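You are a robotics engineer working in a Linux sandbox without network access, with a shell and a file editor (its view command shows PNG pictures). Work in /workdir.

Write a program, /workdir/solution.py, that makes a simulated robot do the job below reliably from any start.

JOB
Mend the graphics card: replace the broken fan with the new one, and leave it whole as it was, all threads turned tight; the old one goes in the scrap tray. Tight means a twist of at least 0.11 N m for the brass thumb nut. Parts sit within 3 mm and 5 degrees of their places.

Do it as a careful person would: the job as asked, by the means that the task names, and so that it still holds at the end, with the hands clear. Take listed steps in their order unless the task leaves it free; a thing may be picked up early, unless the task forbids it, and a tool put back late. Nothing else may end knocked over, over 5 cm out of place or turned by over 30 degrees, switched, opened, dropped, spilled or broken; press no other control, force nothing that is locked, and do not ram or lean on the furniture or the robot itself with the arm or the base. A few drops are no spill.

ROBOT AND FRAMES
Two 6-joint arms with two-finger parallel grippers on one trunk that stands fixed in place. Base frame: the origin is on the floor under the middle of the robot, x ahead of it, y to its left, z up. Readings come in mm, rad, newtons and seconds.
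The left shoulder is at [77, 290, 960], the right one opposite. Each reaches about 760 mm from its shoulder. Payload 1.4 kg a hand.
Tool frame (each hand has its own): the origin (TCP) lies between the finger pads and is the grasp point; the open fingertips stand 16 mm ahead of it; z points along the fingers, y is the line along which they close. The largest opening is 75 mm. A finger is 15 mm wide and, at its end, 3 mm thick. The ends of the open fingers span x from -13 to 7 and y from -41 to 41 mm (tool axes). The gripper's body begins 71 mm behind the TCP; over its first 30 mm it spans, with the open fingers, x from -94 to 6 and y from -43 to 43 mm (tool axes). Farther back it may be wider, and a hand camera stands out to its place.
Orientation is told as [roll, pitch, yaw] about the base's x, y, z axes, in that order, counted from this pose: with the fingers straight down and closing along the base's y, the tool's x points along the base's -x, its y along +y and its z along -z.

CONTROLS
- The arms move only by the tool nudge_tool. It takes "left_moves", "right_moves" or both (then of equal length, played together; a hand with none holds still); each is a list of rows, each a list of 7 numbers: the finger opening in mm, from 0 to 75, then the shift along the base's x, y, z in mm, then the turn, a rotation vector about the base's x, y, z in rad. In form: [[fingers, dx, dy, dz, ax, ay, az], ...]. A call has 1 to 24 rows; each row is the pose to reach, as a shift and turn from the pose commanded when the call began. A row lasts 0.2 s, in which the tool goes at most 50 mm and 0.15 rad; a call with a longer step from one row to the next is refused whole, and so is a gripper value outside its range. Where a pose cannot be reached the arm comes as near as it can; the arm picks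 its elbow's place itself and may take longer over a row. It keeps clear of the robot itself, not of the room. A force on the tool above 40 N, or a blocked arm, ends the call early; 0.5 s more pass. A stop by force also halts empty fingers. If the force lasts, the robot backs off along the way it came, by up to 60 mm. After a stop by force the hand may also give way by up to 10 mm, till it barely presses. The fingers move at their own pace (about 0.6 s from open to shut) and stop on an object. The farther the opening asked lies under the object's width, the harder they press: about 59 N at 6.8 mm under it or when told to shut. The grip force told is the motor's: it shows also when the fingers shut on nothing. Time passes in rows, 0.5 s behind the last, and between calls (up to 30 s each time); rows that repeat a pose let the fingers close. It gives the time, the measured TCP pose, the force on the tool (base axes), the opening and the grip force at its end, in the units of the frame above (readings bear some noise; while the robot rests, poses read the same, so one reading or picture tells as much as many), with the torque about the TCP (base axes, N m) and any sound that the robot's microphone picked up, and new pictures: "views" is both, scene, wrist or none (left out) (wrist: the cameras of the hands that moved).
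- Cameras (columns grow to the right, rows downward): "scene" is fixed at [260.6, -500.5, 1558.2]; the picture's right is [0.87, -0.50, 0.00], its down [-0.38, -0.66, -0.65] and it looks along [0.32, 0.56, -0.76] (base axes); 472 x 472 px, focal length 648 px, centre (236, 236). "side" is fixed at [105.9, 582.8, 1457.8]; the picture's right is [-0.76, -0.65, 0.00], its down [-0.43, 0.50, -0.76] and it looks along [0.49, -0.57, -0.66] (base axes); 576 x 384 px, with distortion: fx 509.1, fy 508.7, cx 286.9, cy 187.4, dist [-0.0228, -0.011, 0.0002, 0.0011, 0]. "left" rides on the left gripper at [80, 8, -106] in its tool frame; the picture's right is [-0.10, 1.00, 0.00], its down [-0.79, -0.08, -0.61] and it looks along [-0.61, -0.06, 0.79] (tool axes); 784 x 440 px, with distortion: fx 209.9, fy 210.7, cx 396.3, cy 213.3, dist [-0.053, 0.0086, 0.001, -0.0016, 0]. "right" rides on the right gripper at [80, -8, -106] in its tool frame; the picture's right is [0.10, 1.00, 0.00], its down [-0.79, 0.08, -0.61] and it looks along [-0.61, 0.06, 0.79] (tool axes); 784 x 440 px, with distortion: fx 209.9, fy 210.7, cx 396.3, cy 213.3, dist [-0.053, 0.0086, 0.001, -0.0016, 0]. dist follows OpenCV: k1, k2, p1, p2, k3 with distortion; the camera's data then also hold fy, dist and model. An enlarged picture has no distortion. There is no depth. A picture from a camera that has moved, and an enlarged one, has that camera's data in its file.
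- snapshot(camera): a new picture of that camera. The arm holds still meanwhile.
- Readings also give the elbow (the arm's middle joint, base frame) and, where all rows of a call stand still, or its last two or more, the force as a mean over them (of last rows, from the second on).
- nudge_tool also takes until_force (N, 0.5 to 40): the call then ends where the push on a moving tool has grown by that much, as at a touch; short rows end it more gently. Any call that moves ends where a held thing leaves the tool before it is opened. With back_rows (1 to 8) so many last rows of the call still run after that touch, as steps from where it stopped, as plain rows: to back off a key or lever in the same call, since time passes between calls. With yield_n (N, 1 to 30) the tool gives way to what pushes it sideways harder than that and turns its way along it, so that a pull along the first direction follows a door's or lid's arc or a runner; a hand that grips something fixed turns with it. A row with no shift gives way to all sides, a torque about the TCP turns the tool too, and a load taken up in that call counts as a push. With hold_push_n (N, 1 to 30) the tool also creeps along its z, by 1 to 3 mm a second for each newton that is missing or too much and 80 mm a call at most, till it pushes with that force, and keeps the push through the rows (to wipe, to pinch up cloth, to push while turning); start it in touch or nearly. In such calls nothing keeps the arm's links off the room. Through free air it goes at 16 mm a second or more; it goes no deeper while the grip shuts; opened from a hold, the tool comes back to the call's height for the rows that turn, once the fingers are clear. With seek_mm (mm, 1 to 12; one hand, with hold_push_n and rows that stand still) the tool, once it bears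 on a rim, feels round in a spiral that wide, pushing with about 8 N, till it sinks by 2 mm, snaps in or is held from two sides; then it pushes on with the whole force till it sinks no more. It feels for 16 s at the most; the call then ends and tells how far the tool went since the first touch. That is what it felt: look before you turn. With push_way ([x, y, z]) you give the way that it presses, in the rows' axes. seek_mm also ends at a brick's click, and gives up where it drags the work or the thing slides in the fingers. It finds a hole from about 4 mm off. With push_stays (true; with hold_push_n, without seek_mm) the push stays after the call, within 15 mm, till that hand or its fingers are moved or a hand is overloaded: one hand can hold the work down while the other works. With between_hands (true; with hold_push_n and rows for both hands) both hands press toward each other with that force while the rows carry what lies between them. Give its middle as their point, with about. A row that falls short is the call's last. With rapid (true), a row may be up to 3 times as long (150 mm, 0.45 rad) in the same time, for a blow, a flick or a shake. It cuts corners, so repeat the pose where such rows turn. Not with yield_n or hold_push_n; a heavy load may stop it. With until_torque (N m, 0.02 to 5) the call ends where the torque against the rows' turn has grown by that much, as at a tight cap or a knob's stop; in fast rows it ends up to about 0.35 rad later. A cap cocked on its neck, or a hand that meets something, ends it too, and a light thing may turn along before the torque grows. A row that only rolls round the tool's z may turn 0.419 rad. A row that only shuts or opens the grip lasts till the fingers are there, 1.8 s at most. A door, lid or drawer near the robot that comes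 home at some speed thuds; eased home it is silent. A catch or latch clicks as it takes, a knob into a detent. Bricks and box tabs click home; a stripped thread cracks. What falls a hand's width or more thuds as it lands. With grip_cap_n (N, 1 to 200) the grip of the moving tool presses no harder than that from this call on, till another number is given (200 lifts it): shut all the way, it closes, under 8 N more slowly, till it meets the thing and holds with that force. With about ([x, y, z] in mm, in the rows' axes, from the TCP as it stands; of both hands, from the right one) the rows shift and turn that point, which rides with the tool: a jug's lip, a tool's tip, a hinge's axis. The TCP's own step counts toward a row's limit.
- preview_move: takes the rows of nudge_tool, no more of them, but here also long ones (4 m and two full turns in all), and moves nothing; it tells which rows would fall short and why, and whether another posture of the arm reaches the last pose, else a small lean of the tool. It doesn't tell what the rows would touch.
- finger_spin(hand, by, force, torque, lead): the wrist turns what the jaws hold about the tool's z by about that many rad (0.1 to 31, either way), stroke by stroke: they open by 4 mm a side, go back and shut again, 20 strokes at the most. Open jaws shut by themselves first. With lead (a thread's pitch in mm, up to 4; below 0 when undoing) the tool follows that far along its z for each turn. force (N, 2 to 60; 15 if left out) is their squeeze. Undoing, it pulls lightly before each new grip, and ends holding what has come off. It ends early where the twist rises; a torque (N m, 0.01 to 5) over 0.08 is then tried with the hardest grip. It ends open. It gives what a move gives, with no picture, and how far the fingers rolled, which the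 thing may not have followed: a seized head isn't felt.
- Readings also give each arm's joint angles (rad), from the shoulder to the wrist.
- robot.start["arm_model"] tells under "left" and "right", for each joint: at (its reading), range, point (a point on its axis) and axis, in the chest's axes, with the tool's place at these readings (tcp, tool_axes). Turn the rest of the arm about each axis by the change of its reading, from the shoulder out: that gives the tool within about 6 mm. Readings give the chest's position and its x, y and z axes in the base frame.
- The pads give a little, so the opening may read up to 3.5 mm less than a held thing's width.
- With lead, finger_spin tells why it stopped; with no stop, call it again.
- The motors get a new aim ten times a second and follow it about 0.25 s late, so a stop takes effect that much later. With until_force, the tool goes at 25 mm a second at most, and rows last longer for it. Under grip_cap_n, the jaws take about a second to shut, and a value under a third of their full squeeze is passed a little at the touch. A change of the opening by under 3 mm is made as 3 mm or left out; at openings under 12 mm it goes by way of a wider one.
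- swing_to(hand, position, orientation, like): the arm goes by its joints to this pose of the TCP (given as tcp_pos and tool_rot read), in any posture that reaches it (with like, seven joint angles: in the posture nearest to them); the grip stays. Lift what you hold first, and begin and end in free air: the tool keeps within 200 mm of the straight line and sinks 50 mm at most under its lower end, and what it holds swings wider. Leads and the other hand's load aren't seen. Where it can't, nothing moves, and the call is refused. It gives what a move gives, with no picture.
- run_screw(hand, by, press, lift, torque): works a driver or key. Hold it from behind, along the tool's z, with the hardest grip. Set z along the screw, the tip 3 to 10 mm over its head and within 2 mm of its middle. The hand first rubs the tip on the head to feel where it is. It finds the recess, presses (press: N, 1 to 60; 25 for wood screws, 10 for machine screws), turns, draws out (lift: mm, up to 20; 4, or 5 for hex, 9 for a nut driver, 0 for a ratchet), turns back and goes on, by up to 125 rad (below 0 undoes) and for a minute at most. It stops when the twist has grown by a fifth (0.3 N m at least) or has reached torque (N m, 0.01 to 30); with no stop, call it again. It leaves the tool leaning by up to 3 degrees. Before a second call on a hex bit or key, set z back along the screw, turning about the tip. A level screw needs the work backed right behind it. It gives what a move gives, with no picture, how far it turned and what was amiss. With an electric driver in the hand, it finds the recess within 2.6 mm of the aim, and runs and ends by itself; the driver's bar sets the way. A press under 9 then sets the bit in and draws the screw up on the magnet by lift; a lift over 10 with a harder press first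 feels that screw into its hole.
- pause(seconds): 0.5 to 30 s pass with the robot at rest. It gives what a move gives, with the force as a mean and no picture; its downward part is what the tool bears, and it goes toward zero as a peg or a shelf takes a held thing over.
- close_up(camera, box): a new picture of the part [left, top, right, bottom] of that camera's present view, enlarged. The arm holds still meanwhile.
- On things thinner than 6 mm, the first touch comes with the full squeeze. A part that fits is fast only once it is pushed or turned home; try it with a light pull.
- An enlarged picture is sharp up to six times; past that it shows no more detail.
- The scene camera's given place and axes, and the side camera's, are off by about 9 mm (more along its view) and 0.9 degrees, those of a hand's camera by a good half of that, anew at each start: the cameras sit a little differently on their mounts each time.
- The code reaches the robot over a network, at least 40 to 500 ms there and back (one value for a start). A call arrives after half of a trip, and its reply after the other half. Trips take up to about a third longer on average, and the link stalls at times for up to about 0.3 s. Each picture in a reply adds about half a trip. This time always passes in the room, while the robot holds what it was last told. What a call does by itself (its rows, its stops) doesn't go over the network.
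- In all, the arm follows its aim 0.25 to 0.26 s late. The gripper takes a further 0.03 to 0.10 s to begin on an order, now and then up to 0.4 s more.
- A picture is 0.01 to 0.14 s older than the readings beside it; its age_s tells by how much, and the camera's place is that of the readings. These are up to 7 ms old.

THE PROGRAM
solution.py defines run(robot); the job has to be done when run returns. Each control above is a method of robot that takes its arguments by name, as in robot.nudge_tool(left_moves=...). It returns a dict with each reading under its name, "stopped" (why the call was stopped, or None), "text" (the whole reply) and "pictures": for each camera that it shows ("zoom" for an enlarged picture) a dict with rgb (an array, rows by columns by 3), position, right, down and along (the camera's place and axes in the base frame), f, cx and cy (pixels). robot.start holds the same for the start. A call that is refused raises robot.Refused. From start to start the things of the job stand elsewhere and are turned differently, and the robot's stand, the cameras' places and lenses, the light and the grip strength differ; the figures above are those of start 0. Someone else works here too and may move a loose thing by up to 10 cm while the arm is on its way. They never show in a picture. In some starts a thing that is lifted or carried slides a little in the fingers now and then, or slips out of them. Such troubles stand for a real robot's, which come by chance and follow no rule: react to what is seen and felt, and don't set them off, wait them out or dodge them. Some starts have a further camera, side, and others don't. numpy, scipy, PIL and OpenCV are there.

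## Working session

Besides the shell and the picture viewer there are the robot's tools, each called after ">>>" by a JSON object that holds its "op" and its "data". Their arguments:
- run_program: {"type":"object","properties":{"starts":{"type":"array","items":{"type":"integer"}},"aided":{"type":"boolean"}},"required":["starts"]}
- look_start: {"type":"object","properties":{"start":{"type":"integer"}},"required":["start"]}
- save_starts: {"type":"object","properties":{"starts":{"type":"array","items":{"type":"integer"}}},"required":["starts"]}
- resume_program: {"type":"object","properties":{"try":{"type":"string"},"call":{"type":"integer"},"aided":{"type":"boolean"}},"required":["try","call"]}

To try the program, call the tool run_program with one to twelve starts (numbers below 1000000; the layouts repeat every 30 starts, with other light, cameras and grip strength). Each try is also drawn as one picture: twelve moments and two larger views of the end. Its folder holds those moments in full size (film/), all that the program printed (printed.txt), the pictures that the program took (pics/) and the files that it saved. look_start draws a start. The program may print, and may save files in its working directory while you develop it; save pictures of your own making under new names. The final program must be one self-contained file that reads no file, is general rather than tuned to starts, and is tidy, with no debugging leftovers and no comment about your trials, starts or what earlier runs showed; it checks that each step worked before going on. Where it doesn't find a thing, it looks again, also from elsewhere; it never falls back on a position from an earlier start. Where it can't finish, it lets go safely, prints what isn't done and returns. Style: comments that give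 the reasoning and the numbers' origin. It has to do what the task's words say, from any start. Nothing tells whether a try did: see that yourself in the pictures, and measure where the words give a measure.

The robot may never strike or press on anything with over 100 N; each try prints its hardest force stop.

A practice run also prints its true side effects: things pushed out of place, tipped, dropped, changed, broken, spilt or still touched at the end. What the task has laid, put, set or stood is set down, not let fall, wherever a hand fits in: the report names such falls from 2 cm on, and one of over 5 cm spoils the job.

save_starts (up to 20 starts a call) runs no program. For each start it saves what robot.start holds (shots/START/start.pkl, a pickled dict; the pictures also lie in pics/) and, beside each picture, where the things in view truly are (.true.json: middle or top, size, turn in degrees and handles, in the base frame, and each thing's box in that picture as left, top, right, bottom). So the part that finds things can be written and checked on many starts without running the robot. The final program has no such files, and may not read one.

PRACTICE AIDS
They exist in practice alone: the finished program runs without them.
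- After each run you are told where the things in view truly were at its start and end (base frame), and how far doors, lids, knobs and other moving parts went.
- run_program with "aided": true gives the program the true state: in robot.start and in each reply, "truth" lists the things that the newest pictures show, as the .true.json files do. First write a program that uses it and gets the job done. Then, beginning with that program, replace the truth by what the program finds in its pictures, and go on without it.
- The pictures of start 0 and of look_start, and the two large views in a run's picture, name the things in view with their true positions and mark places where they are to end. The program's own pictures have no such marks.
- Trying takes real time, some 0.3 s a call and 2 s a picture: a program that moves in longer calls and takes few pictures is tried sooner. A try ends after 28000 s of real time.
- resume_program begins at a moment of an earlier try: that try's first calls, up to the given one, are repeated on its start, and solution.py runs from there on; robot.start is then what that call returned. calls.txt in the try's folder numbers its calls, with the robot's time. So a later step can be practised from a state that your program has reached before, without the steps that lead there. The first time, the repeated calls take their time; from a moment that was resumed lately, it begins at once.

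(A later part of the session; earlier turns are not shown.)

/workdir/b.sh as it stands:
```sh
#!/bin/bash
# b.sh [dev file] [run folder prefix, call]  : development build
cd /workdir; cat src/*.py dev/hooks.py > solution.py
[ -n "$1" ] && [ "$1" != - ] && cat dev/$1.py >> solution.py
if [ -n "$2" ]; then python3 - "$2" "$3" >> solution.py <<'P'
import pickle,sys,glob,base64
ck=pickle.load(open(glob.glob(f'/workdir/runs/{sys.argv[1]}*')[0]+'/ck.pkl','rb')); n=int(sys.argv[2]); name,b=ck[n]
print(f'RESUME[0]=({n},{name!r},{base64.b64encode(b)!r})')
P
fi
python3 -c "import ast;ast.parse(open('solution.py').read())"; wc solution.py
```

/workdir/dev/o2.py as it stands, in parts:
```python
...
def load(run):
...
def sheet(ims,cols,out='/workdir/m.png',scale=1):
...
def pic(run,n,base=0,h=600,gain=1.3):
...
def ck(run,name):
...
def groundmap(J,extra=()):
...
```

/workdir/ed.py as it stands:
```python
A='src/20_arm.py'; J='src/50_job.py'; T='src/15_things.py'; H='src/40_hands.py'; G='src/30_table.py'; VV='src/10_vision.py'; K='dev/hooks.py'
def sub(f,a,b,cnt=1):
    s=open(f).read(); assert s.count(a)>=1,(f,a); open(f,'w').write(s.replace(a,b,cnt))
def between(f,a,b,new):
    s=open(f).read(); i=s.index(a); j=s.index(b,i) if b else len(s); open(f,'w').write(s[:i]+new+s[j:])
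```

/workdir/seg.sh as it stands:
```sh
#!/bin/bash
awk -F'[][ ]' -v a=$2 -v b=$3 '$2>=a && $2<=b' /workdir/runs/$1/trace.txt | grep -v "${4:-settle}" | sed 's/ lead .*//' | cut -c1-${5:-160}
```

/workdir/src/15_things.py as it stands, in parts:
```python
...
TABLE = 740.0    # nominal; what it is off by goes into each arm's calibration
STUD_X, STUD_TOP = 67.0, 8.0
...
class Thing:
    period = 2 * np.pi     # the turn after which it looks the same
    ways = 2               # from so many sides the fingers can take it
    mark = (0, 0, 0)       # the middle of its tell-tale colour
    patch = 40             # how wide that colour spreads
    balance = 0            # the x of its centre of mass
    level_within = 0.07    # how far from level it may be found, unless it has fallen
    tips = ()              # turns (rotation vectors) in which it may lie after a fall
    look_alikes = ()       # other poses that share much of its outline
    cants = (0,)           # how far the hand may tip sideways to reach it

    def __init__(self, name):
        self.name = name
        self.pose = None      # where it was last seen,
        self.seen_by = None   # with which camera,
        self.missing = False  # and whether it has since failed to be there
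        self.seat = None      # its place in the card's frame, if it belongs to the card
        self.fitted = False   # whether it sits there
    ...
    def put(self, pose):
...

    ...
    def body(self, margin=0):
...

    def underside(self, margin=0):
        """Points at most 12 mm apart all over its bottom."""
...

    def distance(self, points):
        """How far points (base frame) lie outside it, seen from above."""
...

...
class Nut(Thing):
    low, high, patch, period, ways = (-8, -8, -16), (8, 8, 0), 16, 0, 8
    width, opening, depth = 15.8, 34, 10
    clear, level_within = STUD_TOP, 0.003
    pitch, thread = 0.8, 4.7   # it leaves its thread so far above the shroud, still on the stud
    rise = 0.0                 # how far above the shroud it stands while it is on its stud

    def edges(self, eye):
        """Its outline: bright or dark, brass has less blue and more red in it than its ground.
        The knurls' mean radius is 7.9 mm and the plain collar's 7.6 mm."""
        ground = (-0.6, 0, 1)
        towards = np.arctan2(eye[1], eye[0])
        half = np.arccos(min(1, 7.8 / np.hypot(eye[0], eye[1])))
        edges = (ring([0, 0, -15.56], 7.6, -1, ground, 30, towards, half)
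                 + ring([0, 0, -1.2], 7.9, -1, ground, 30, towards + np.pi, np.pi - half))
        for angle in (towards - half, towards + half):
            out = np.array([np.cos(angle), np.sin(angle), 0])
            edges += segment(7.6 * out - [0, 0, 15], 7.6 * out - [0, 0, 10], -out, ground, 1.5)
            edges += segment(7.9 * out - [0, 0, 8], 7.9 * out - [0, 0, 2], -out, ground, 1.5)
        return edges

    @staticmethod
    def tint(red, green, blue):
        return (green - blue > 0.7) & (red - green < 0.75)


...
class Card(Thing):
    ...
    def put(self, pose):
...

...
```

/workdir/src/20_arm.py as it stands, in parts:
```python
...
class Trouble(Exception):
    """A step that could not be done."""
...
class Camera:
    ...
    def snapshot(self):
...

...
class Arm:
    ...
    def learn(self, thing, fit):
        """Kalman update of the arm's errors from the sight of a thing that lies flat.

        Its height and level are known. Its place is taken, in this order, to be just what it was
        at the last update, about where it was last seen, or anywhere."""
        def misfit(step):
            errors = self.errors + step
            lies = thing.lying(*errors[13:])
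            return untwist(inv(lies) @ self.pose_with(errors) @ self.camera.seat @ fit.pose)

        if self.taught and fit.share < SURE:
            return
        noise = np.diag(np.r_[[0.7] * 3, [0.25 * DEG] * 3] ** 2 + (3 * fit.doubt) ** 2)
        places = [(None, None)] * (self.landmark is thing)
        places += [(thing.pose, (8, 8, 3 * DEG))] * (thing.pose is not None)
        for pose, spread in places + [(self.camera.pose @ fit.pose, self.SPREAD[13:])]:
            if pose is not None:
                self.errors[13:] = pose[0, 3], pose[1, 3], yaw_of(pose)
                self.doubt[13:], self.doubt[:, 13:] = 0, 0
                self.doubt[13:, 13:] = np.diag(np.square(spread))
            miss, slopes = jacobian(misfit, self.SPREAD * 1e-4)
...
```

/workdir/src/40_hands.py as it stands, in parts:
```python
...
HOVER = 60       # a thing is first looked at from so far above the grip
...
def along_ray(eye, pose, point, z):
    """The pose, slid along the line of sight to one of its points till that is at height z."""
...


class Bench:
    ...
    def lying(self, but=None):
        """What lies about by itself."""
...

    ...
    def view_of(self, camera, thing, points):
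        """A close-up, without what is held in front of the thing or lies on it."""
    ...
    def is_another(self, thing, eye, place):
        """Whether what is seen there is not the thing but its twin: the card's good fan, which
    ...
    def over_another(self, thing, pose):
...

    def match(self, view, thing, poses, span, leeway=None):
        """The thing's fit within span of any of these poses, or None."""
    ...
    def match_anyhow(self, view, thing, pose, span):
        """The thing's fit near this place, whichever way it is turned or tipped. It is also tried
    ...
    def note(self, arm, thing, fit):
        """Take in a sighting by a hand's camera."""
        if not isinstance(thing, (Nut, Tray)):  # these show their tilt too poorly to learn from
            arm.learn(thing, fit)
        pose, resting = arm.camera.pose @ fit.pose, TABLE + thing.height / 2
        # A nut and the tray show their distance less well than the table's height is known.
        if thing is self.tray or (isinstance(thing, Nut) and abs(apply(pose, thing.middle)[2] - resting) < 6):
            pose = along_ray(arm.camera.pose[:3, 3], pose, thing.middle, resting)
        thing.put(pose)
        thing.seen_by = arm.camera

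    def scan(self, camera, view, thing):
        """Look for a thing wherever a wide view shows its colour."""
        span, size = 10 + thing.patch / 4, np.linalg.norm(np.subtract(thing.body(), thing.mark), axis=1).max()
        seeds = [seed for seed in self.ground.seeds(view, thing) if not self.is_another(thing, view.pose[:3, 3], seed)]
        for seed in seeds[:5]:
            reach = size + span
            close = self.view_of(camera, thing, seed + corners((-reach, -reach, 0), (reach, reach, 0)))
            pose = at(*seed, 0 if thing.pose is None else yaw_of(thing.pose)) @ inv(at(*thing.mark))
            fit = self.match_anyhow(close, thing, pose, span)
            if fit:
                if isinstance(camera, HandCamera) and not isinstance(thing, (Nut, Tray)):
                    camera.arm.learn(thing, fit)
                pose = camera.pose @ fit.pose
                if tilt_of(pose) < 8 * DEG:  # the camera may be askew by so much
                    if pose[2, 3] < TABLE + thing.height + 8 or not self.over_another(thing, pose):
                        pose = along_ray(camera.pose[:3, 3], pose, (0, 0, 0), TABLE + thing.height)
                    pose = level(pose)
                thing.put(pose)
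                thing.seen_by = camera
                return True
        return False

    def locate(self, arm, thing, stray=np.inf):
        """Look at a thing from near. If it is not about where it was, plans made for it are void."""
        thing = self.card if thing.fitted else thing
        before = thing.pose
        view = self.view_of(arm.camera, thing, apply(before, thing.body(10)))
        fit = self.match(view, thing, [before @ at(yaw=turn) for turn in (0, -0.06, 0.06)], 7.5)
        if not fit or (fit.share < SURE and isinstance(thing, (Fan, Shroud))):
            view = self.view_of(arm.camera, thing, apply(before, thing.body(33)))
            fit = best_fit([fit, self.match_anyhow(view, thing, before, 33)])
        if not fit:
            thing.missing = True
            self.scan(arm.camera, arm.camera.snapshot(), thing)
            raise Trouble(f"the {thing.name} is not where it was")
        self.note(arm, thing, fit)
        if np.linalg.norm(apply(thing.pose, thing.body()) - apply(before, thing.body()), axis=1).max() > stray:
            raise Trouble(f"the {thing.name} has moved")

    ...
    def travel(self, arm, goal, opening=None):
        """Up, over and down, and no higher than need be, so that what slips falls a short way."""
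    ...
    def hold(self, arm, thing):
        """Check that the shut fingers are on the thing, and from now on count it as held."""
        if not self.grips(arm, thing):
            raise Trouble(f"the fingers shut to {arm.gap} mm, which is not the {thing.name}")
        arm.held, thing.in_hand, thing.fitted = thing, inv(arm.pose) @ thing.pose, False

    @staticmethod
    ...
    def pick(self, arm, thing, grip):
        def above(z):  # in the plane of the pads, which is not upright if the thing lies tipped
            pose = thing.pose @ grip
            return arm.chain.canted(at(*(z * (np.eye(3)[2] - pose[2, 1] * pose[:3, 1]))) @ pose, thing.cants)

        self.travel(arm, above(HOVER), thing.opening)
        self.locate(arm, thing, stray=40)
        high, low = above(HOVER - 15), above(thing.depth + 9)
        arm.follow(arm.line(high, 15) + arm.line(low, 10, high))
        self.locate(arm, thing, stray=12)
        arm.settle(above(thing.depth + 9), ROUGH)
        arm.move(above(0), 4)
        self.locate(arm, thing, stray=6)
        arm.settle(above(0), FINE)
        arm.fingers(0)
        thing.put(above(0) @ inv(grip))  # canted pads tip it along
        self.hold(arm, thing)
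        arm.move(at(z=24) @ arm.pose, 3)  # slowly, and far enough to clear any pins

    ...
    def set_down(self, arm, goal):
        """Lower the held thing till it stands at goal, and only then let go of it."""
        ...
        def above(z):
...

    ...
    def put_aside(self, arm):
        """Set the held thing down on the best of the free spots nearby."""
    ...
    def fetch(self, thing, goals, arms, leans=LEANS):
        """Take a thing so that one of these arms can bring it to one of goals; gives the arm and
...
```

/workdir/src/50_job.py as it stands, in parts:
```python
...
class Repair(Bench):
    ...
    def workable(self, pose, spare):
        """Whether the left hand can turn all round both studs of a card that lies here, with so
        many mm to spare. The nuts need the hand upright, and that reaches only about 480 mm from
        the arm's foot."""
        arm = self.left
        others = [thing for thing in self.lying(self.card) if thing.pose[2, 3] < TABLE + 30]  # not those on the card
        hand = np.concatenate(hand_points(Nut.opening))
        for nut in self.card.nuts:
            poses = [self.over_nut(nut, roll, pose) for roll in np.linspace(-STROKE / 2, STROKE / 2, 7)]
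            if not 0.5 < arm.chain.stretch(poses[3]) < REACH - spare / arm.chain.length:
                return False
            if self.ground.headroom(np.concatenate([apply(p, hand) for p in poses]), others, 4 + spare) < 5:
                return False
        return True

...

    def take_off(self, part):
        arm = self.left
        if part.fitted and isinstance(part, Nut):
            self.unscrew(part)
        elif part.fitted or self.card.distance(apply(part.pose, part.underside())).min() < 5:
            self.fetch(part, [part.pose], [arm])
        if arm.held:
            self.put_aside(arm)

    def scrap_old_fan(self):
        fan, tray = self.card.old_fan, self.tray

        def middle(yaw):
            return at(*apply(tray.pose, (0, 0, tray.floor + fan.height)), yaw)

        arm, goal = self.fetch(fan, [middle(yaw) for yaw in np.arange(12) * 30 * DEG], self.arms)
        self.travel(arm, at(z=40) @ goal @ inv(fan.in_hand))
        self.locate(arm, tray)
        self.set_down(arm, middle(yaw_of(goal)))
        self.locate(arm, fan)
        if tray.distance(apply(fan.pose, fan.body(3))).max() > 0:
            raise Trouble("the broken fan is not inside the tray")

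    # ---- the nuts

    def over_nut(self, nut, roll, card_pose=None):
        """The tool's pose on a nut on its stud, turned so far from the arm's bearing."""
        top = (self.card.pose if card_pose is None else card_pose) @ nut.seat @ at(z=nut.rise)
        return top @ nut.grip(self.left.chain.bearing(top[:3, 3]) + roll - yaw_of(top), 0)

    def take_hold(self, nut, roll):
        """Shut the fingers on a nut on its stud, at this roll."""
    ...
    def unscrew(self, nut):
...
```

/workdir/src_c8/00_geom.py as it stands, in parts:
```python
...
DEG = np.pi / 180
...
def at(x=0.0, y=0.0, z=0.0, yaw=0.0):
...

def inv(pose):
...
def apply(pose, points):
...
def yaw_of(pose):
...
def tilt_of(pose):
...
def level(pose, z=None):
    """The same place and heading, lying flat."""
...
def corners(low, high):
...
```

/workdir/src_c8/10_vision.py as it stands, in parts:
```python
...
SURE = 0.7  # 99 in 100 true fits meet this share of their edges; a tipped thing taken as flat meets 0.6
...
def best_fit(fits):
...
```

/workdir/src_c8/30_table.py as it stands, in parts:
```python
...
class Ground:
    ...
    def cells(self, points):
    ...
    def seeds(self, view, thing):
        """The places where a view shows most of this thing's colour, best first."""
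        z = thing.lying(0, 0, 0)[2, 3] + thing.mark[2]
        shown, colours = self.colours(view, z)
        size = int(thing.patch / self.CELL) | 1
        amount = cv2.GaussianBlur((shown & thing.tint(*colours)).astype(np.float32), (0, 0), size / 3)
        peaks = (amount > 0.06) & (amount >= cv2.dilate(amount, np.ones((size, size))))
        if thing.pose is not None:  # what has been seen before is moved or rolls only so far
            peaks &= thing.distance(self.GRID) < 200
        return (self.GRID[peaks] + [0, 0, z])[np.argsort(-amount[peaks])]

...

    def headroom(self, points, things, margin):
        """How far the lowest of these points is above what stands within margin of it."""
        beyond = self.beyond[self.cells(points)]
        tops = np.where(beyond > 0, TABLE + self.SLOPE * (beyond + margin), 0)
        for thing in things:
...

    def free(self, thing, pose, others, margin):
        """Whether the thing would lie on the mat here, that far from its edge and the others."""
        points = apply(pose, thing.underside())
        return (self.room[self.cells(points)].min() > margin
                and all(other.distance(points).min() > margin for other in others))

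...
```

```bash
cd /workdir; cat dev/o2.py; ls dev
```

```text
import pickle,sys,glob,time,numpy as np
exec(''.join(open(f).read() for f in sorted(glob.glob('/workdir/src/*.py'))))
np.set_printoptions(suppress=True,linewidth=190,precision=2)
def load(run):
    import glob
    return pickle.load(open(glob.glob(f'/workdir/runs/{run}*')[0]+'/log.pkl','rb'))
def rp(o,side):
    r,p,y=o[side+'_tool_rot']; return frame(rot([0,0,y])@rot([0,p,0])@rot([r,0,0]),o[side+'_tcp_pos'])@DOWN
def exact(L,side='left'):
    st=L[0][2]; ch=Chain(st['arm_model'][side],st['chest position']); C=rp(st,side); out=[]
    rq=lambda o:ch.inverse(rp(o,side),np.array(o[side+'_joint angles'])[Chain.JOINTS])[0]
    q=rq(st); c=q
    for i,(n,k,o) in enumerate(L):
        if n!='nudge_tool' or side+'_moves' not in k: continue
        r=k[side+'_moves'][-1]; C=frame(rot(r[4:])@C[:3,:3],C[:3,3]+r[1:4]); q1=rq(o)
        if o['stopped']: C=rp(o,side)
        c1=ch.inverse(C,q1)[0]; out.append(dict(i=i,n=len(k[side+'_moves']),q0=q,q1=q1,c0=c,c1=c1,o=o,k=k)); q,c=q1,c1
    return ch,out
from PIL import Image, ImageDraw
def view(L,i,hide=True):
    n,k,o=L[i]; v=View(list(o['pictures'].values())[0]); v.pose=k['pose']
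    if hide: v=v.without(np.max([v.area(apply(inv(k['X']),o)) for o in finger_outlines(k['gap'])],0))
    v.k=k; v.truth=o.get('truth'); return v
def ortho(v,T,z,ur,vr,s=6,grid=10,gain=1.5):
    """T: thing->camera"""
    u,w=np.meshgrid(np.arange(ur[0],ur[1],1/s),np.arange(vr[1],vr[0],-1/s))
    P=apply(T,np.stack([u,w,0*u+z],-1)); im=cv2.remap(v.rgb,v.project(P).astype(np.float32),None,cv2.INTER_CUBIC)
    im=Image.fromarray((255*np.clip(im/255*gain,0,1)**.8).astype(np.uint8)); d=ImageDraw.Draw(im)
    for x in range(int(np.ceil(ur[0]/grid))*grid,ur[1],grid):
        d.text(((x-ur[0])*s-6,0),str(x),fill=(255,255,0))
        for y in range(int(np.ceil(vr[0]/grid))*grid,vr[1],grid):
            px,py=(x-ur[0])*s,(vr[1]-y)*s; d.line([px-2,py,px+2,py],fill=(255,0,255)); d.line([px,py-2,px,py+2],fill=(255,0,255))
    for y in range(int(np.ceil(vr[0]/grid))*grid,vr[1],grid): d.text((0,(vr[1]-y)*s-5),str(y),fill=(255,255,0))
    return im
def overlay(v,fits,gain=1.4,scale=1):
    im=Image.fromarray((255*np.clip(v.rgb/255*gain,0,1)**.8).astype(np.uint8))
    if scale!=1: im=im.resize((int(im.width*scale),int(im.height*scale)),Image.LANCZOS)
    d=ImageDraw.Draw(im)
    for f in fits:
        sp=(v.project(apply(f.pose,f.edges.points))+.5)*scale-.5
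        for p,a,s in zip(sp,f.agreed,f.shown):
            if s: d.ellipse([p[0]-1,p[1]-1,p[0]+1,p[1]+1],fill=(0,255,0) if a else (255,0,0))
    return im
def sheet(ims,cols,out='/workdir/m.png',scale=1):
    if scale!=1: ims=[i.resize((int(i.width*scale),int(i.height*scale)),Image.LANCZOS) for i in ims]
    w=max(i.width for i in ims);h=max(i.height for i in ims); S=Image.new('RGB',(w*cols,h*-(-len(ims)//cols)))
    for k,i in enumerate(ims): S.paste(i,((k%cols)*w,(k//cols)*h))
    S.save(out)
def show(six): return (np.array(six)*[1,1,1,57.3,57.3,57.3]).round(2)
from scipy.optimize import least_squares
def bundle(views,poses,model,p,free,reaches=(5,3,2,2),fixpose=False,spread=(20,20,20,.1,.1,.1)):
    """model(p,eye,k)->Edges ; point count must not depend on p"""
    p=dict(p)
    for reach in reaches:
        data=[]
        for k,(v,T) in enumerate(zip(views,poses)):
            eye=inv(T)[:3,3]; n,f,g,s=match_edges(v,model(p,eye,k).moved(T),reach); data.append((eye,n,f,g))
        def res(x):
            q=dict(p); q.update({a:p[a]+x[i] for i,a in enumerate(free)}); r=[x[:len(free)]*.02]
            for k,(v,T,(eye,n,f,g)) in enumerate(zip(views,poses,data)):
                d=x[len(free)+6*k:][:6]; r.append(d/np.array(spread)*.3)
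                r.append(np.sum((v.project(apply(T@twist(d),model(q,eye,k).points))-f)*n,1)[g])
            return np.concatenate(r)
        s=least_squares(res,np.zeros(len(free)+6*len(views)),loss='cauchy',f_scale=max(.4,reach/5),x_scale=np.r_[[1]*len(free),[1,1,1,.01,.01,.01]*len(views)],max_nfev=12)
        p.update({a:p[a]+s.x[i] for i,a in enumerate(free)}); poses=[T@twist(s.x[len(free)+6*k:][:6]) for k,T in enumerate(poses)]
    sd=np.sqrt(np.diag(np.linalg.inv(s.jac.T@s.jac)))*.4
    print('median res',np.median(abs(s.fun)).round(2),{a:f'{p[a]:.2f}~{sd[i]:.2f}' for i,a in enumerate(free)}); return p,poses
def seg(a,b,darker,colour,n):
    a,b=np.array(a,float),np.array(b,float); return Edges(a+np.outer((np.arange(n)+.5)/n,b-a),(b-a)/np.linalg.norm(b-a),darker,colour)
def rundir(run): return glob.glob(f'/workdir/runs/{run}*')[0]
_L={}
def V(run,n,base=0,hide=True):
    """view of call n (as numbered in trace.txt)"""
    L=_L.setdefault(run,None) or load(run); _L[run]=L
    name,k,o=L[n-1-base]; key,p=next(iter(o['pictures'].items()))
    idx=sum(1 for l in L[:n-base] if l[2].get('pictures'))
    f=[sorted((x for x in glob.glob(f'{rundir(run)}/pics/*.png') if not x.split('/')[-1].startswith('000')),key=lambda x:int(x.split('/')[-1].split('_')[0]))[idx-1-sum(1 for l in L if l[2].get('pictures'))]]
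    p=dict(p,rgb=np.array(Image.open(f[0]).convert('RGB'))); v=View(p)
    if 'pose' in k:
        v.pose=k['pose']
        if hide: v=v.without(np.max([v.area(apply(inv(k['X']),o)) for o in finger_outlines(k['gap'])],0))
    v.k=k; v.truth=o.get('truth'); return v
class F_:
    def __init__(s,d): s.pose=d['pose']; s.edges=Edges(d['edges'],0,0,0); s.agreed=d['agreed']; s.shown=d['shown']
def pic(run,n,base=0,h=600,gain=1.3):
    v=V(run,n,base); im=overlay(v,[F_(d) for d in v.k.get('fits',[])],gain,h/v.height); ImageDraw.Draw(im).text((4,4),f'{run} {n}',fill=(255,255,0)); return im
def moves(run,side='left'):
    L=load(run); n=int(run.split('start')[1]); st=pickle.load(open(f"/workdir/shots/{n%30}/start.pkl",'rb'))
    ch=Chain(st['arm_model'][side],st['chest position']); out=[]
    rq=lambda o:ch.inverse(rp(o,side),np.array(o[side+'_joint angles'])[Chain.JOINTS])[0]
    o0=st if n<30 else None
    first=True
    for i,(n_,k,o) in enumerate(L):
        if n_!='nudge_tool' or side+'_moves' not in k: continue
        if o0 is None: return ch,None
        if first: C=rp(o0,side); q=c=rq(o0); first=False
        r=k[side+'_moves'][-1]; C=frame(rot(r[4:])@C[:3,:3],C[:3,3]+r[1:4]); q1=rq(o)
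        if o['stopped']: C=rp(o,side)
        c1=ch.inverse(C,q1)[0]; out.append(dict(i=i+1,n=len(k[side+'_moves']),q0=q,q1=q1,c0=c,c1=c1,o=o,k=k)); q,c=q1,c1
    return ch,out
def story(run,a,b,base=0,near=None):
    L=load(run)
    for i in range(a-1-base,b-base):
        n,k,o=L[i]; T=[t for t in o.get('truth') or [] if 'centre' in t]
        f=lambda t:f"{[int(x) for x in t['centre']]} {int(t['yaw'])}/{t['tilt']}"
        nuts=[t for t in T if 'nut' in t['name']]; card=[t for t in T if t['name']=='graphics card']
        if n=='nudge_tool' and 'left_moves' in k:
            p=np.array(o['left_tcp_pos']); nuts.sort(key=lambda t:np.linalg.norm(t['centre']-p))
            print(i+1+base,f"{len(k['left_moves']):2d}r",o['time_s'],p,'q7',o['left_joint angles'][6],'gap',o['left_finger_gap'],'F',o['left_contact_force'],'Tz',o['left_wrist_torque'][2],'| nut',f(nuts[0]) if nuts else '','card',f(card[0]) if card else '',o['stopped'] or '',[x for x in o if 'sound' in x or 'hear' in x])
def twists(run,a,b,base=0):
    L=load(run); out=[]; last=None
    for i in range(a-1-base,b-base):
        n,k,o=L[i]
        if n!='nudge_tool' or 'left_moves' not in k or o['left_finger_gap']>20: continue
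        T=[t for t in o.get('truth') or [] if 'centre' in t]; p=np.array(o['left_tcp_pos'])
        nuts=sorted([t for t in T if 'nut' in t['name']],key=lambda t:np.linalg.norm(t['centre']-p)); card=[t for t in T if t['name']=='graphics card']
        if len(k['left_moves'])>1:
            out.append(f"\n{i+1+base} hand {np.degrees(o['left_tool_rot'][2]):.1f} nut {nuts[0]['yaw']:.0f} card {card[0]['yaw']:.0f} gap {o['left_finger_gap']} Tz {o['left_wrist_torque'][2]}" if nuts and card else '')
        else: out.append(f"({np.degrees(o['left_tool_rot'][2]):.1f} {o['left_wrist_torque'][2]})")
    print(*out)
import io,zlib
def ck(run,name):
    C=pickle.load(open(rundir(run)+'/ck.pkl','rb')); n=[k for k,(a,b) in C.items() if name in a][0]
    class U(pickle.Unpickler):
        def persistent_load(self,p): return {'class':lambda:globals()[p[1]],'robot':lambda:None,'none':lambda:None}[p[0]]()
    return U(io.BytesIO(zlib.decompress(C[n][1]))).load()
def groundmap(J,extra=()):
    g=J.ground; im=np.zeros(g.mat.shape+(3,),np.uint8); im[...,0]=g.mat*100; im[...,1]=g.open*100; im[...,2]=(g.room>25)*200
    for t in J.lying(): im[t.distance(g.GRID)==0]=255
    for p in extra: im[g.cells(p)]=(255,0,0)
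    return Image.fromarray(im[::-1,::-1]).resize((1000,640),0)
arm.py
base.py
drop.py
e1.py
e2.py
e3.py
e4.py
e5.py
e6.py
e7.py
e8.py
e9.py
g1.py
g2.py
g3.py
g4.py
g5.py
h1.py
h2.py
h3.py
h4.py
h5.py
h6.py
h7.py
h8.py
h9.py
hooks.py
kin.py
n1.py
o2.py
off.py
reach.py
t0.py
t1.py
t2.py
tmp_skills.py
vis.py
```

```bash
cd /workdir; cat > t.py <<'E'
exec(open('dev/o2.py').read())
J=ck('030_start121','put the broken')
g=J.ground
off=cv2.distanceTransform(1-g.mat,cv2.DIST_L2,5)*g.CELL
print(off[g.cells([155.8,368.6])], g.GRID[g.mat>0].min(0), g.GRID[g.mat>0].max(0))
L=load('030_start121')
ims=[pic('030_start121',n,h=420) for n in range(185,189) if L[n-1][2].get('pictures')]
ims.append(groundmap(J,[(155.8,368.6)]).resize((656,420)))
sheet(ims,2)
E
python3 t.py; ./seg.sh 030_start121 183 189; ./seg.sh 030_start122 229 272
```

```text
57.5 [ 202.5 -352.5    0. ] [622.5 687.5   0. ]
[183 389.2] DROP shroud 6 11 [ 351.6  310.2  819.2 -110.4    0.3]
[184 390.6] TROUBLE DROPPED shroud
[184 390.6]   let_go [ 352.3  310.3  819.3 -110.4    0.2] F [0.0, 1.3, 0.2] T [0.01, 0.02, -0.02] gap 71.4
[188 394.8]      fit shroud span 37.5 n 132/224 0.59  [-7.5 37.8 15.  -1.4 -0.8 20.1] 0.6s
[188 394.8]      fit shroud span 37.5 n 137/225 0.61  [-7.9 21.9  1.3  1.4  3.8 21.4] 2.0s
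[188 394.8]   scan left shroud True [155.8 368.6 759.  -90.2   0. ] truth@188 [353, 313, 763, -110, 31]
[188 394.8] CHECKPOINT put the broken fan in the scrap tray
[188 394.8]   pick left broken fan lean 0 roll 1.3 stretch 0.467 strain 7
[189 400.8]    travelled left [298. 278. 839.] miss [ 1.7  1.4  2.6  0.4 -0.7 -0.3]
[229 529.9] DROP broken fan 15 17 [ 442.1 -168.6  793.4 -146.     0.3]
[230 531.5] TROUBLE DROPPED broken fan
[230 531.5]   let_go [ 441.3 -167.3  793.2 -145.9    0.3] F [-0.3, -1.3, -1.3] T [0.01, -0.06, 0.0] gap 61.9
[234 536.3]      fit broken fan span 20.0 n 100/138 0.72  [-24.5  -1.7 -27.6   0.5  -0.6   0. ] 0.3s
[234 536.3]   scan right broken fan True [ 445.1 -164.9  750.  -146.     0. ] truth@234 [444, -172, 749, -146, 0]
[234 536.3]   pick right broken fan lean 0 roll 0.26 stretch 0.837 strain 0
[235 541.7]    travelled right [ 445. -165.  818.] miss [ 2.3  0.9 -1.7  0.  -0.1  0. ]
[236 541.7]      fit broken fan span 7.5 n 81/126 0.64  [ 4.9 -0.7  1.   0.6 -0.7  0.1] 0.2s
[237 541.7]      fit broken fan span 33 n 36/126 0.29 FAIL [-2.7 -4.1 -6.6 -2.6 -0.6  0.8] 0.3s
[237 541.7]      fit broken fan span 33 n 47/138 0.34 FAIL [  6.9  -1.6   7.2  -8.2 -19.3   1.6] 1.7s
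[237 541.7]    saw broken fan [ 440.7 -167.   751.  -145.9    0.9] learnt truth@237 [444, -172, 749, -146, 0]
[239 546.9]      fit broken fan span 7.5 n 69/132 0.52  [-1.9 -1.  -0.7 -0.4  0.5  0.3] 0.1s
[240 546.9]      fit broken fan span 33 n 32/132 0.24 FAIL [-6.4 -0.3  5.6  0.7  1.6 -0.4] 0.4s
[240 546.9]      fit broken fan span 33 n 32/136 0.24 FAIL [-20.5  -4.6  -1.6  -7.8  -4.8  -6.5] 2.6s
[240 546.9]    saw broken fan [ 441.7 -165.1  750.2 -145.6    0.3] learnt truth@240 [444, -172, 749, -146, 0]
[248 558.4]      fit broken fan span 7.5 n 60/136 0.44 FAIL [ 0.4  0.4  0.5  0.2 -0.  -0.3] 0.1s
[249 558.4]      fit broken fan span 33 n 26/134 0.19 FAIL [-34.3  -4.4 -25.1  -0.4   8.3   0.4] 0.5s
[249 558.4]      fit broken fan span 33 n 31/123 0.25 FAIL [-51.9 -25.3 -27.7  -1.5  -4.6 -21.3] 1.5s
[251 558.4]      fit broken fan span 20.0 n 46/131 0.35 FAIL [ -7.9 -93.4 -45.2   0.9   0.4   8.9] 0.2s
[251 558.4]      fit broken fan span 20.0 n 64/144 0.44 FAIL [ -2.6 -59.  -13.4  16.7   2.8  40.8] 0.8s
[252 558.4]      fit broken fan span 20.0 n 29/110 0.26 FAIL [-10.8   4.7   3.4  -3.4   1.7   0.9] 0.2s
[252 558.4]      fit broken fan span 20.0 n 28/131 0.21 FAIL [-21.3   3.8  -4.5 -27.9   0.4   2.6] 0.8s
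[253 558.4]      fit broken fan span 20.0 n 23/108 0.21 FAIL [-3.3 -1.5  1.8 -0.8 -0.3 -8.8] 0.2s
[253 558.4]      fit broken fan span 20.0 n 30/140 0.21 FAIL [-21.1  33.6 -38.9 -48.9  24.2  14.8] 0.8s
[253 558.4]   scan right broken fan False  truth@253 [444, -173, 749, -146, 0]
[253 558.4] TROUBLE the broken fan is not where it was
[256 569.3]      fit broken fan span 20.0 n 29/133 0.22 FAIL [-27.2  -1.7 -15.7  -4.4   1.8  -7.9] 0.2s
[256 569.3]      fit broken fan span 20.0 n 31/133 0.23 FAIL [-26.4  -4.5  -8.8  -8.6   5.4  -0.9] 0.6s
[256 569.3]   scan right broken fan False  truth@256 [444, -173, 749, -146, 0]
[258 577.7]    travelled right [ 270. -360.  950.] miss [ 1.5 -0.7 -1.3 -0.1 -0.  -0. ]
[259 581.1]    travelled left [ 350.  300. 1000.] miss [-2.  -1.1 -1.  -0.2  0.2  0.2]
[261 581.1]      fit broken fan span 20.0 n 23/142 0.16 FAIL [ -6.1 -25.2   2.1  -2.8  -1.9 -33. ] 0.2s
[261 581.1]      fit broken fan span 20.0 n 27/140 0.19 FAIL [ 15.8   9.3  -0.2   0.9  -6.9 -36.4] 0.8s
[262 581.1]      fit broken fan span 20.0 n 27/141 0.19 FAIL [ 19.8  40.6 -17.3   2.   -0.3 -34.1] 0.2s
[262 581.1]      fit broken fan span 20.0 n 33/143 0.23 FAIL [  3.5  10.9  -2.2 -30.4  -2.8 -29.1] 0.7s
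[263 581.1]      fit broken fan span 20.0 n 68/141 0.48 FAIL [  9.   50.5 -28.5   0.4   0.4   0.2] 0.2s
[263 581.1]      fit broken fan span 20.0 n 37/144 0.26 FAIL [ 16.3 102.4 -91.3 -44.1  -8.9  -9. ] 0.7s
[264 581.1]      fit broken fan span 20.0 n 8/141 0.06 FAIL [ 30.2 105.2 -60.7   0.9  -2.1  -4.2] 0.2s
[264 581.1]      fit broken fan span 20.0 n 26/144 0.18 FAIL [ 25.   14.4 -21.1 -47.2   8.9 -10.1] 0.6s
[265 581.1]      fit broken fan span 20.0 n 27/143 0.19 FAIL [ 18.2 105.5 -44.2 -17.3   6.4  27.1] 0.2s
[265 581.1]      fit broken fan span 20.0 n 94/144 0.65  [ -0.8  32.9 -24.  -36.7   6.4   8.5] 0.6s
[265 581.1]   scan left broken fan True [ 467.4 -269.   759.1 -137.6   22.3] truth@265 [444, -173, 749, -146, 0]
[265 581.1]   pick right broken fan lean 0 roll 0.72 stretch 0.894 strain 55
[266 592.0]    travelled left [270. 360. 950.] miss [ 0.2  0.3  0.5  0.  -0.5 -0.5]
[267 597.2]    travelled right [ 483. -286.  819.] miss [ 1.   0.   2.9 -0.   0.1 -0.1]
[268 597.2]      fit broken fan span 7.5 n 9/126 0.07 FAIL [ 7.8  3.   0.2 -0.6 -1.   2.5] 0.1s
[269 597.2]      fit broken fan span 33 n 31/139 0.22 FAIL [-28.  -27.8  -2.    3.    2.1 -18.5] 0.6s
[269 597.2]      fit broken fan span 33 n 36/144 0.25 FAIL [-20.2 -12.5  -5.1  25.1  -6.1 -19. ] 1.8s
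[271 597.2]      fit broken fan span 20.0 n 87/117 0.74  [-32.5 -32.6 -30.7   0.3  -0.8  -8.3] 0.2s
[271 597.2]   scan right broken fan True [ 439.3 -165.8  750.  -146.1    0. ] truth@271 [444, -173, 749, -146, 0]
[271 597.2] TROUBLE the broken fan is not where it was
[272 604.8]   pick right broken fan lean 0 roll 0.25 stretch 0.825 strain 0
```

View /workdir/m.png

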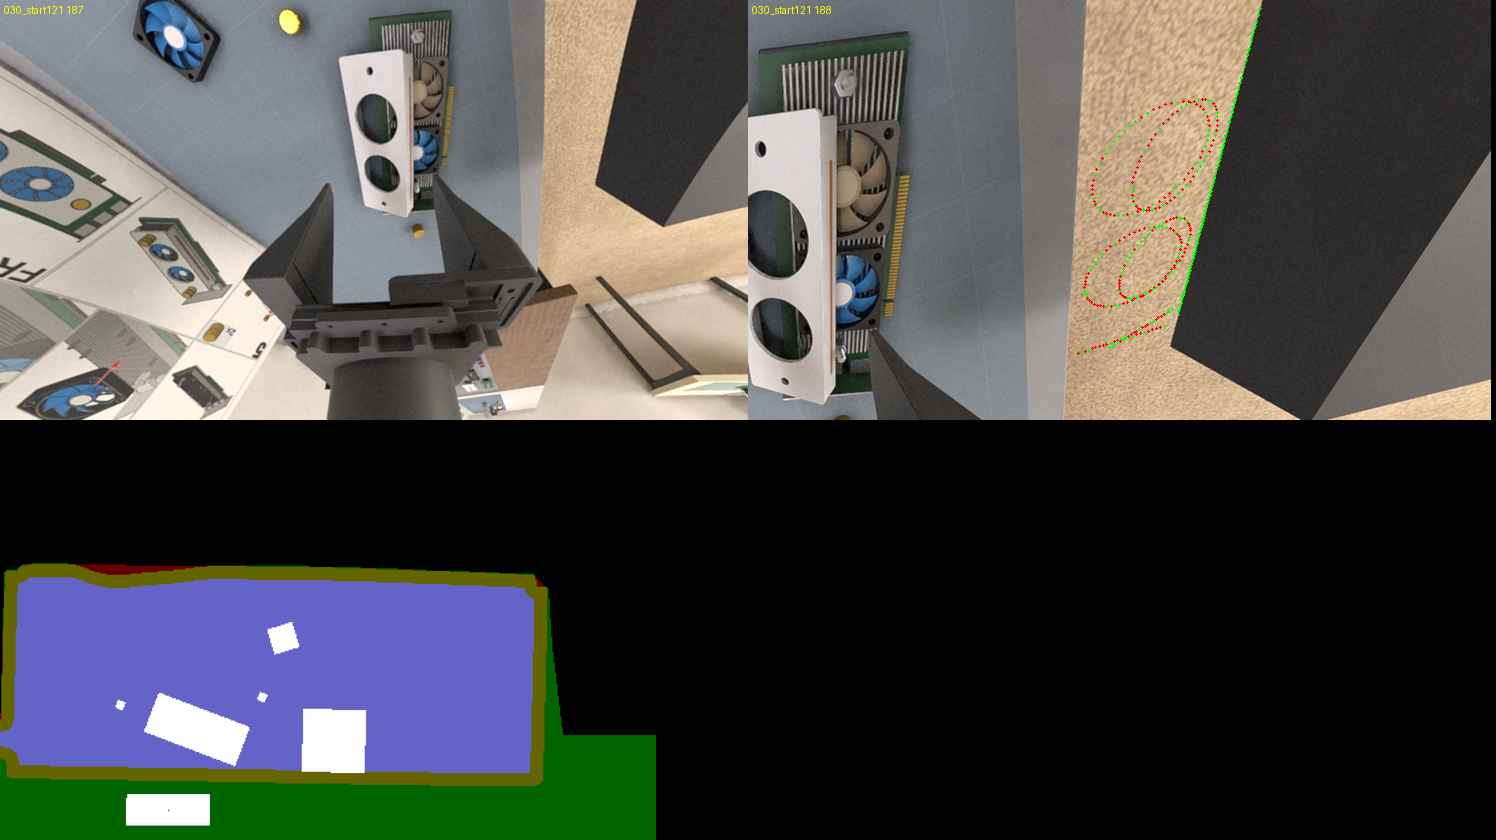

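```bash
cd /workdir; cp -r src src_c9; cat > t.py <<'E'
exec(open('ed.py').read())
# A
sub(G,'''        """The places where a view shows most of this thing's colour, best first."""''','''        """The places where a view shows most of this thing's colour, those on the mat first."""''')
sub(G,"[np.argsort(-amount[peaks])]","[np.argsort(-(amount + self.mat)[peaks])]")
between(H,"    def scan(self","    def locate(self",'''    def scan(self, camera, view, thing):
        """Look for a thing wherever a wide view shows its colour, and tell whether it was found."""
        span, size = 10 + thing.patch / 4, np.linalg.norm(np.subtract(thing.body(), thing.mark), axis=1).max()
        seeds = [seed for seed in self.ground.seeds(view, thing) if not self.is_another(thing, view.pose[:3, 3], seed)]
        reach, best = size + span, None
        for seed in seeds[:5]:
            close = self.view_of(camera, thing, seed + corners((-reach, -reach, 0), (reach, reach, 0)))
            pose = at(*seed, 0 if thing.pose is None else yaw_of(thing.pose)) @ inv(at(*thing.mark))
            fit = self.match_anyhow(close, thing, pose, span)
            if fit and fit.share > SURE:
                best = fit
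                break
            if self.ground.may_be_mat(seed):  # the floor's grain meets many edges by chance
                best = best_fit([best, fit])
        if best is None:
            return False
        if isinstance(camera, HandCamera):
            camera.arm.learn(thing, best)
        pose = camera.pose @ best.pose
        if tilt_of(pose) < 8 * DEG:  # the camera may be askew by so much
            if pose[2, 3] < TABLE + thing.height + 8 or not self.over_another(thing, pose):
                pose = along_ray(camera.pose[:3, 3], pose, (0, 0, 0), TABLE + thing.height)
            pose = level(pose)
        thing.put(pose)
        thing.seen_by = camera
        return True

    def glance(self, arm, thing):
        """The fit of a thing that lies within some mm of its last place, or None."""
        view = self.view_of(arm.camera, thing, apply(thing.pose, thing.body(10)))
        return self.match(view, thing, [thing.pose @ at(yaw=turn) for turn in (0, -0.06, 0.06)], 7.5)

''')
sub(H,'''        thing = self.card if thing.fitted else thing
        before = thing.pose
        view = self.view_of(arm.camera, thing, apply(before, thing.body(10)))
        fit = self.match(view, thing, [before @ at(yaw=turn) for turn in (0, -0.06, 0.06)], 7.5)
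''','''        before, fit = thing.pose, self.glance(arm, thing)
''')
sub(H,'''        if not isinstance(thing, (Nut, Tray)):  # these show their tilt too poorly to learn from
            arm.learn(thing, fit)
''','''        arm.learn(thing, fit)
''')
sub(A,'''        if self.taught and fit.share < SURE:
            return
''','''        if isinstance(thing, (Nut, Tray)) or (self.taught and fit.share < SURE):  # these show their tilt poorly
            return
''')
sub(H,'''        self.travel(arm, above(HOVER), thing.opening)
        self.locate(arm, thing, stray=40)
''','''        guide = self.card if thing.fitted else thing
        self.travel(arm, above(HOVER), thing.opening)
        self.locate(arm, guide, stray=40)
''')
sub(H,"self.locate(arm, thing, stray=12)","self.locate(arm, guide, stray=12)")
sub(H,'''        self.locate(arm, thing, stray=6)
''','''        if fit := self.glance(arm, guide):  # the fingers may now hide too much of it
            self.note(arm, guide, fit)
''')
sub(G,'''    def headroom(self''','''    def may_be_mat(self, place):
        """Whether the mat has been seen within 25 mm of this place, or has not been seen at all."""
        return self.mat[self.cells(place + corners((-25, -25, 0), (25, 25, 0)))].any() or not self.mat.any()

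    def headroom(self''')
# N
sub(G,'''        """Whether the thing would lie on the mat here, that far from its edge and the others."""''','''        """Whether the thing would lie on the mat here, that far from its edge and the others."""''')
sub(G,"all(other.distance(points).min() > margin for other in others))","all(other.distance(points).min() > max(margin, other.berth) for other in others))")
sub(T,"    cants = (0,)           # how far","    berth = 0              # how far other things must keep off it, even where room is short\n    cants = (0,)           # how far")
sub(T,"    clear, level_within = STUD_TOP, 0.003\n","    clear, level_within, berth = STUD_TOP, 0.003, 25\n")
# M
sub(J,'''        others = [thing for thing in self.lying(self.card) if thing.pose[2, 3] < TABLE + 30]  # not those on the card
''','')
sub(J,"for p in poses]), others, 4 + spare) < 5:","for p in poses]), [], 4 + spare) < 5:")
# take_off
between(J,"    def take_off(self","    # ---- the nuts",'''    def take_off(self, part):
        if part.fitted and isinstance(part, Nut):
            self.unscrew(part)
        elif part.fitted or self.card.distance(apply(part.pose, part.underside())).min() < 5:  # or fell back on
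            self.fetch(part, [part.pose], [self.left] if part.fitted else self.arms)
        for arm in self.arms:
            if arm.held:
                self.put_aside(arm)

    def scrap_old_fan(self):
        fan, tray = self.card.old_fan, self.tray

        def middle(yaw):
            return at(*apply(tray.pose, (0, 0, tray.floor + fan.height)), yaw)

        def inside():
            return tray.distance(apply(fan.pose, fan.body(3))).max() == 0

        if inside():  # it has slipped in, unless the tray has been moved
            self.scan(fan.seen_by, fan.seen_by.snapshot(), tray)
        if not inside():
            arm, goal = self.fetch(fan, [middle(yaw) for yaw in np.arange(12) * 30 * DEG], self.arms)
            self.travel(arm, at(z=40) @ goal @ inv(fan.in_hand))
            self.locate(arm, tray)
            self.set_down(arm, middle(yaw_of(goal)))
            self.locate(arm, fan)
        if not inside():
            raise Trouble("the broken fan is not inside the tray")

''')
E
python3 t.py; grep -n "locate(" src/*.py; ./b.sh drop
```

```text
src/40_hands.py:144:    def locate(self, arm, thing, stray=np.inf):
src/40_hands.py:314:        self.locate(arm, guide, stray=40)
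src/40_hands.py:317:        self.locate(arm, guide, stray=12)
src/50_job.py:71:            self.locate(self.left, card)
src/50_job.py:107:        self.locate(arm, card, stray=4)
src/50_job.py:232:            self.locate(arm, tray)
src/50_job.py:234:            self.locate(arm, fan)
src/50_job.py:258:            self.locate(arm, self.card)
  2017  12430 100735 solution.py
```

```bash
cd /workdir; cat > t.py <<'E'
exec(open('ed.py').read())
sub(H,'''        arm.held, thing.in_hand, thing.fitted = thing, inv(arm.pose) @ thing.pose, False
''','''        arm.held, thing.in_hand = thing, inv(arm.pose) @ thing.pose
        thing.fitted, thing.seen_by = False, arm.camera
''')
E
python3 t.py; ./b.sh drop; for s in 120 121 122 123 124 125 126 127 128 129 130 131; do echo $s $(grep -c DROP\  runs/030_start$s/trace.txt) $(grep -E "^Not done|^The fan" runs/030_start$s/printed.txt | cut -c1-80); done
```

```text
  2018  12433 100770 solution.py
120 1 Not done: put the broken fan in the scrap tray; fit the new fan; fit the shroud;
121 3 Not done: put the broken fan in the scrap tray; fit the new fan; fit the shroud;
122 1 Not done: put the broken fan in the scrap tray; fit the new fan; fit the shroud;
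123 1 Not done: fit the new fan; fit the shroud; screw on the thumb nut at the card's
124 3 The fan is replaced, both nuts are tight, and the broken fan is in the scrap tra
125 3 Not done: screw on the thumb nut by the bracket; put the card back; take the han
126 2 The fan is replaced, both nuts are tight, and the broken fan is in the scrap tra
127 1 Not done: take off the shroud; put the broken fan in the scrap tray; fit the new
128 3 The fan is replaced, both nuts are tight, and the broken fan is in the scrap tra
129 1 The fan is replaced, both nuts are tight, and the broken fan is in the scrap tra
130 3 The fan is replaced, both nuts are tight, and the broken fan is in the scrap tra
131 3 The fan is replaced, both nuts are tight, and the broken fan is in the scrap tra
```

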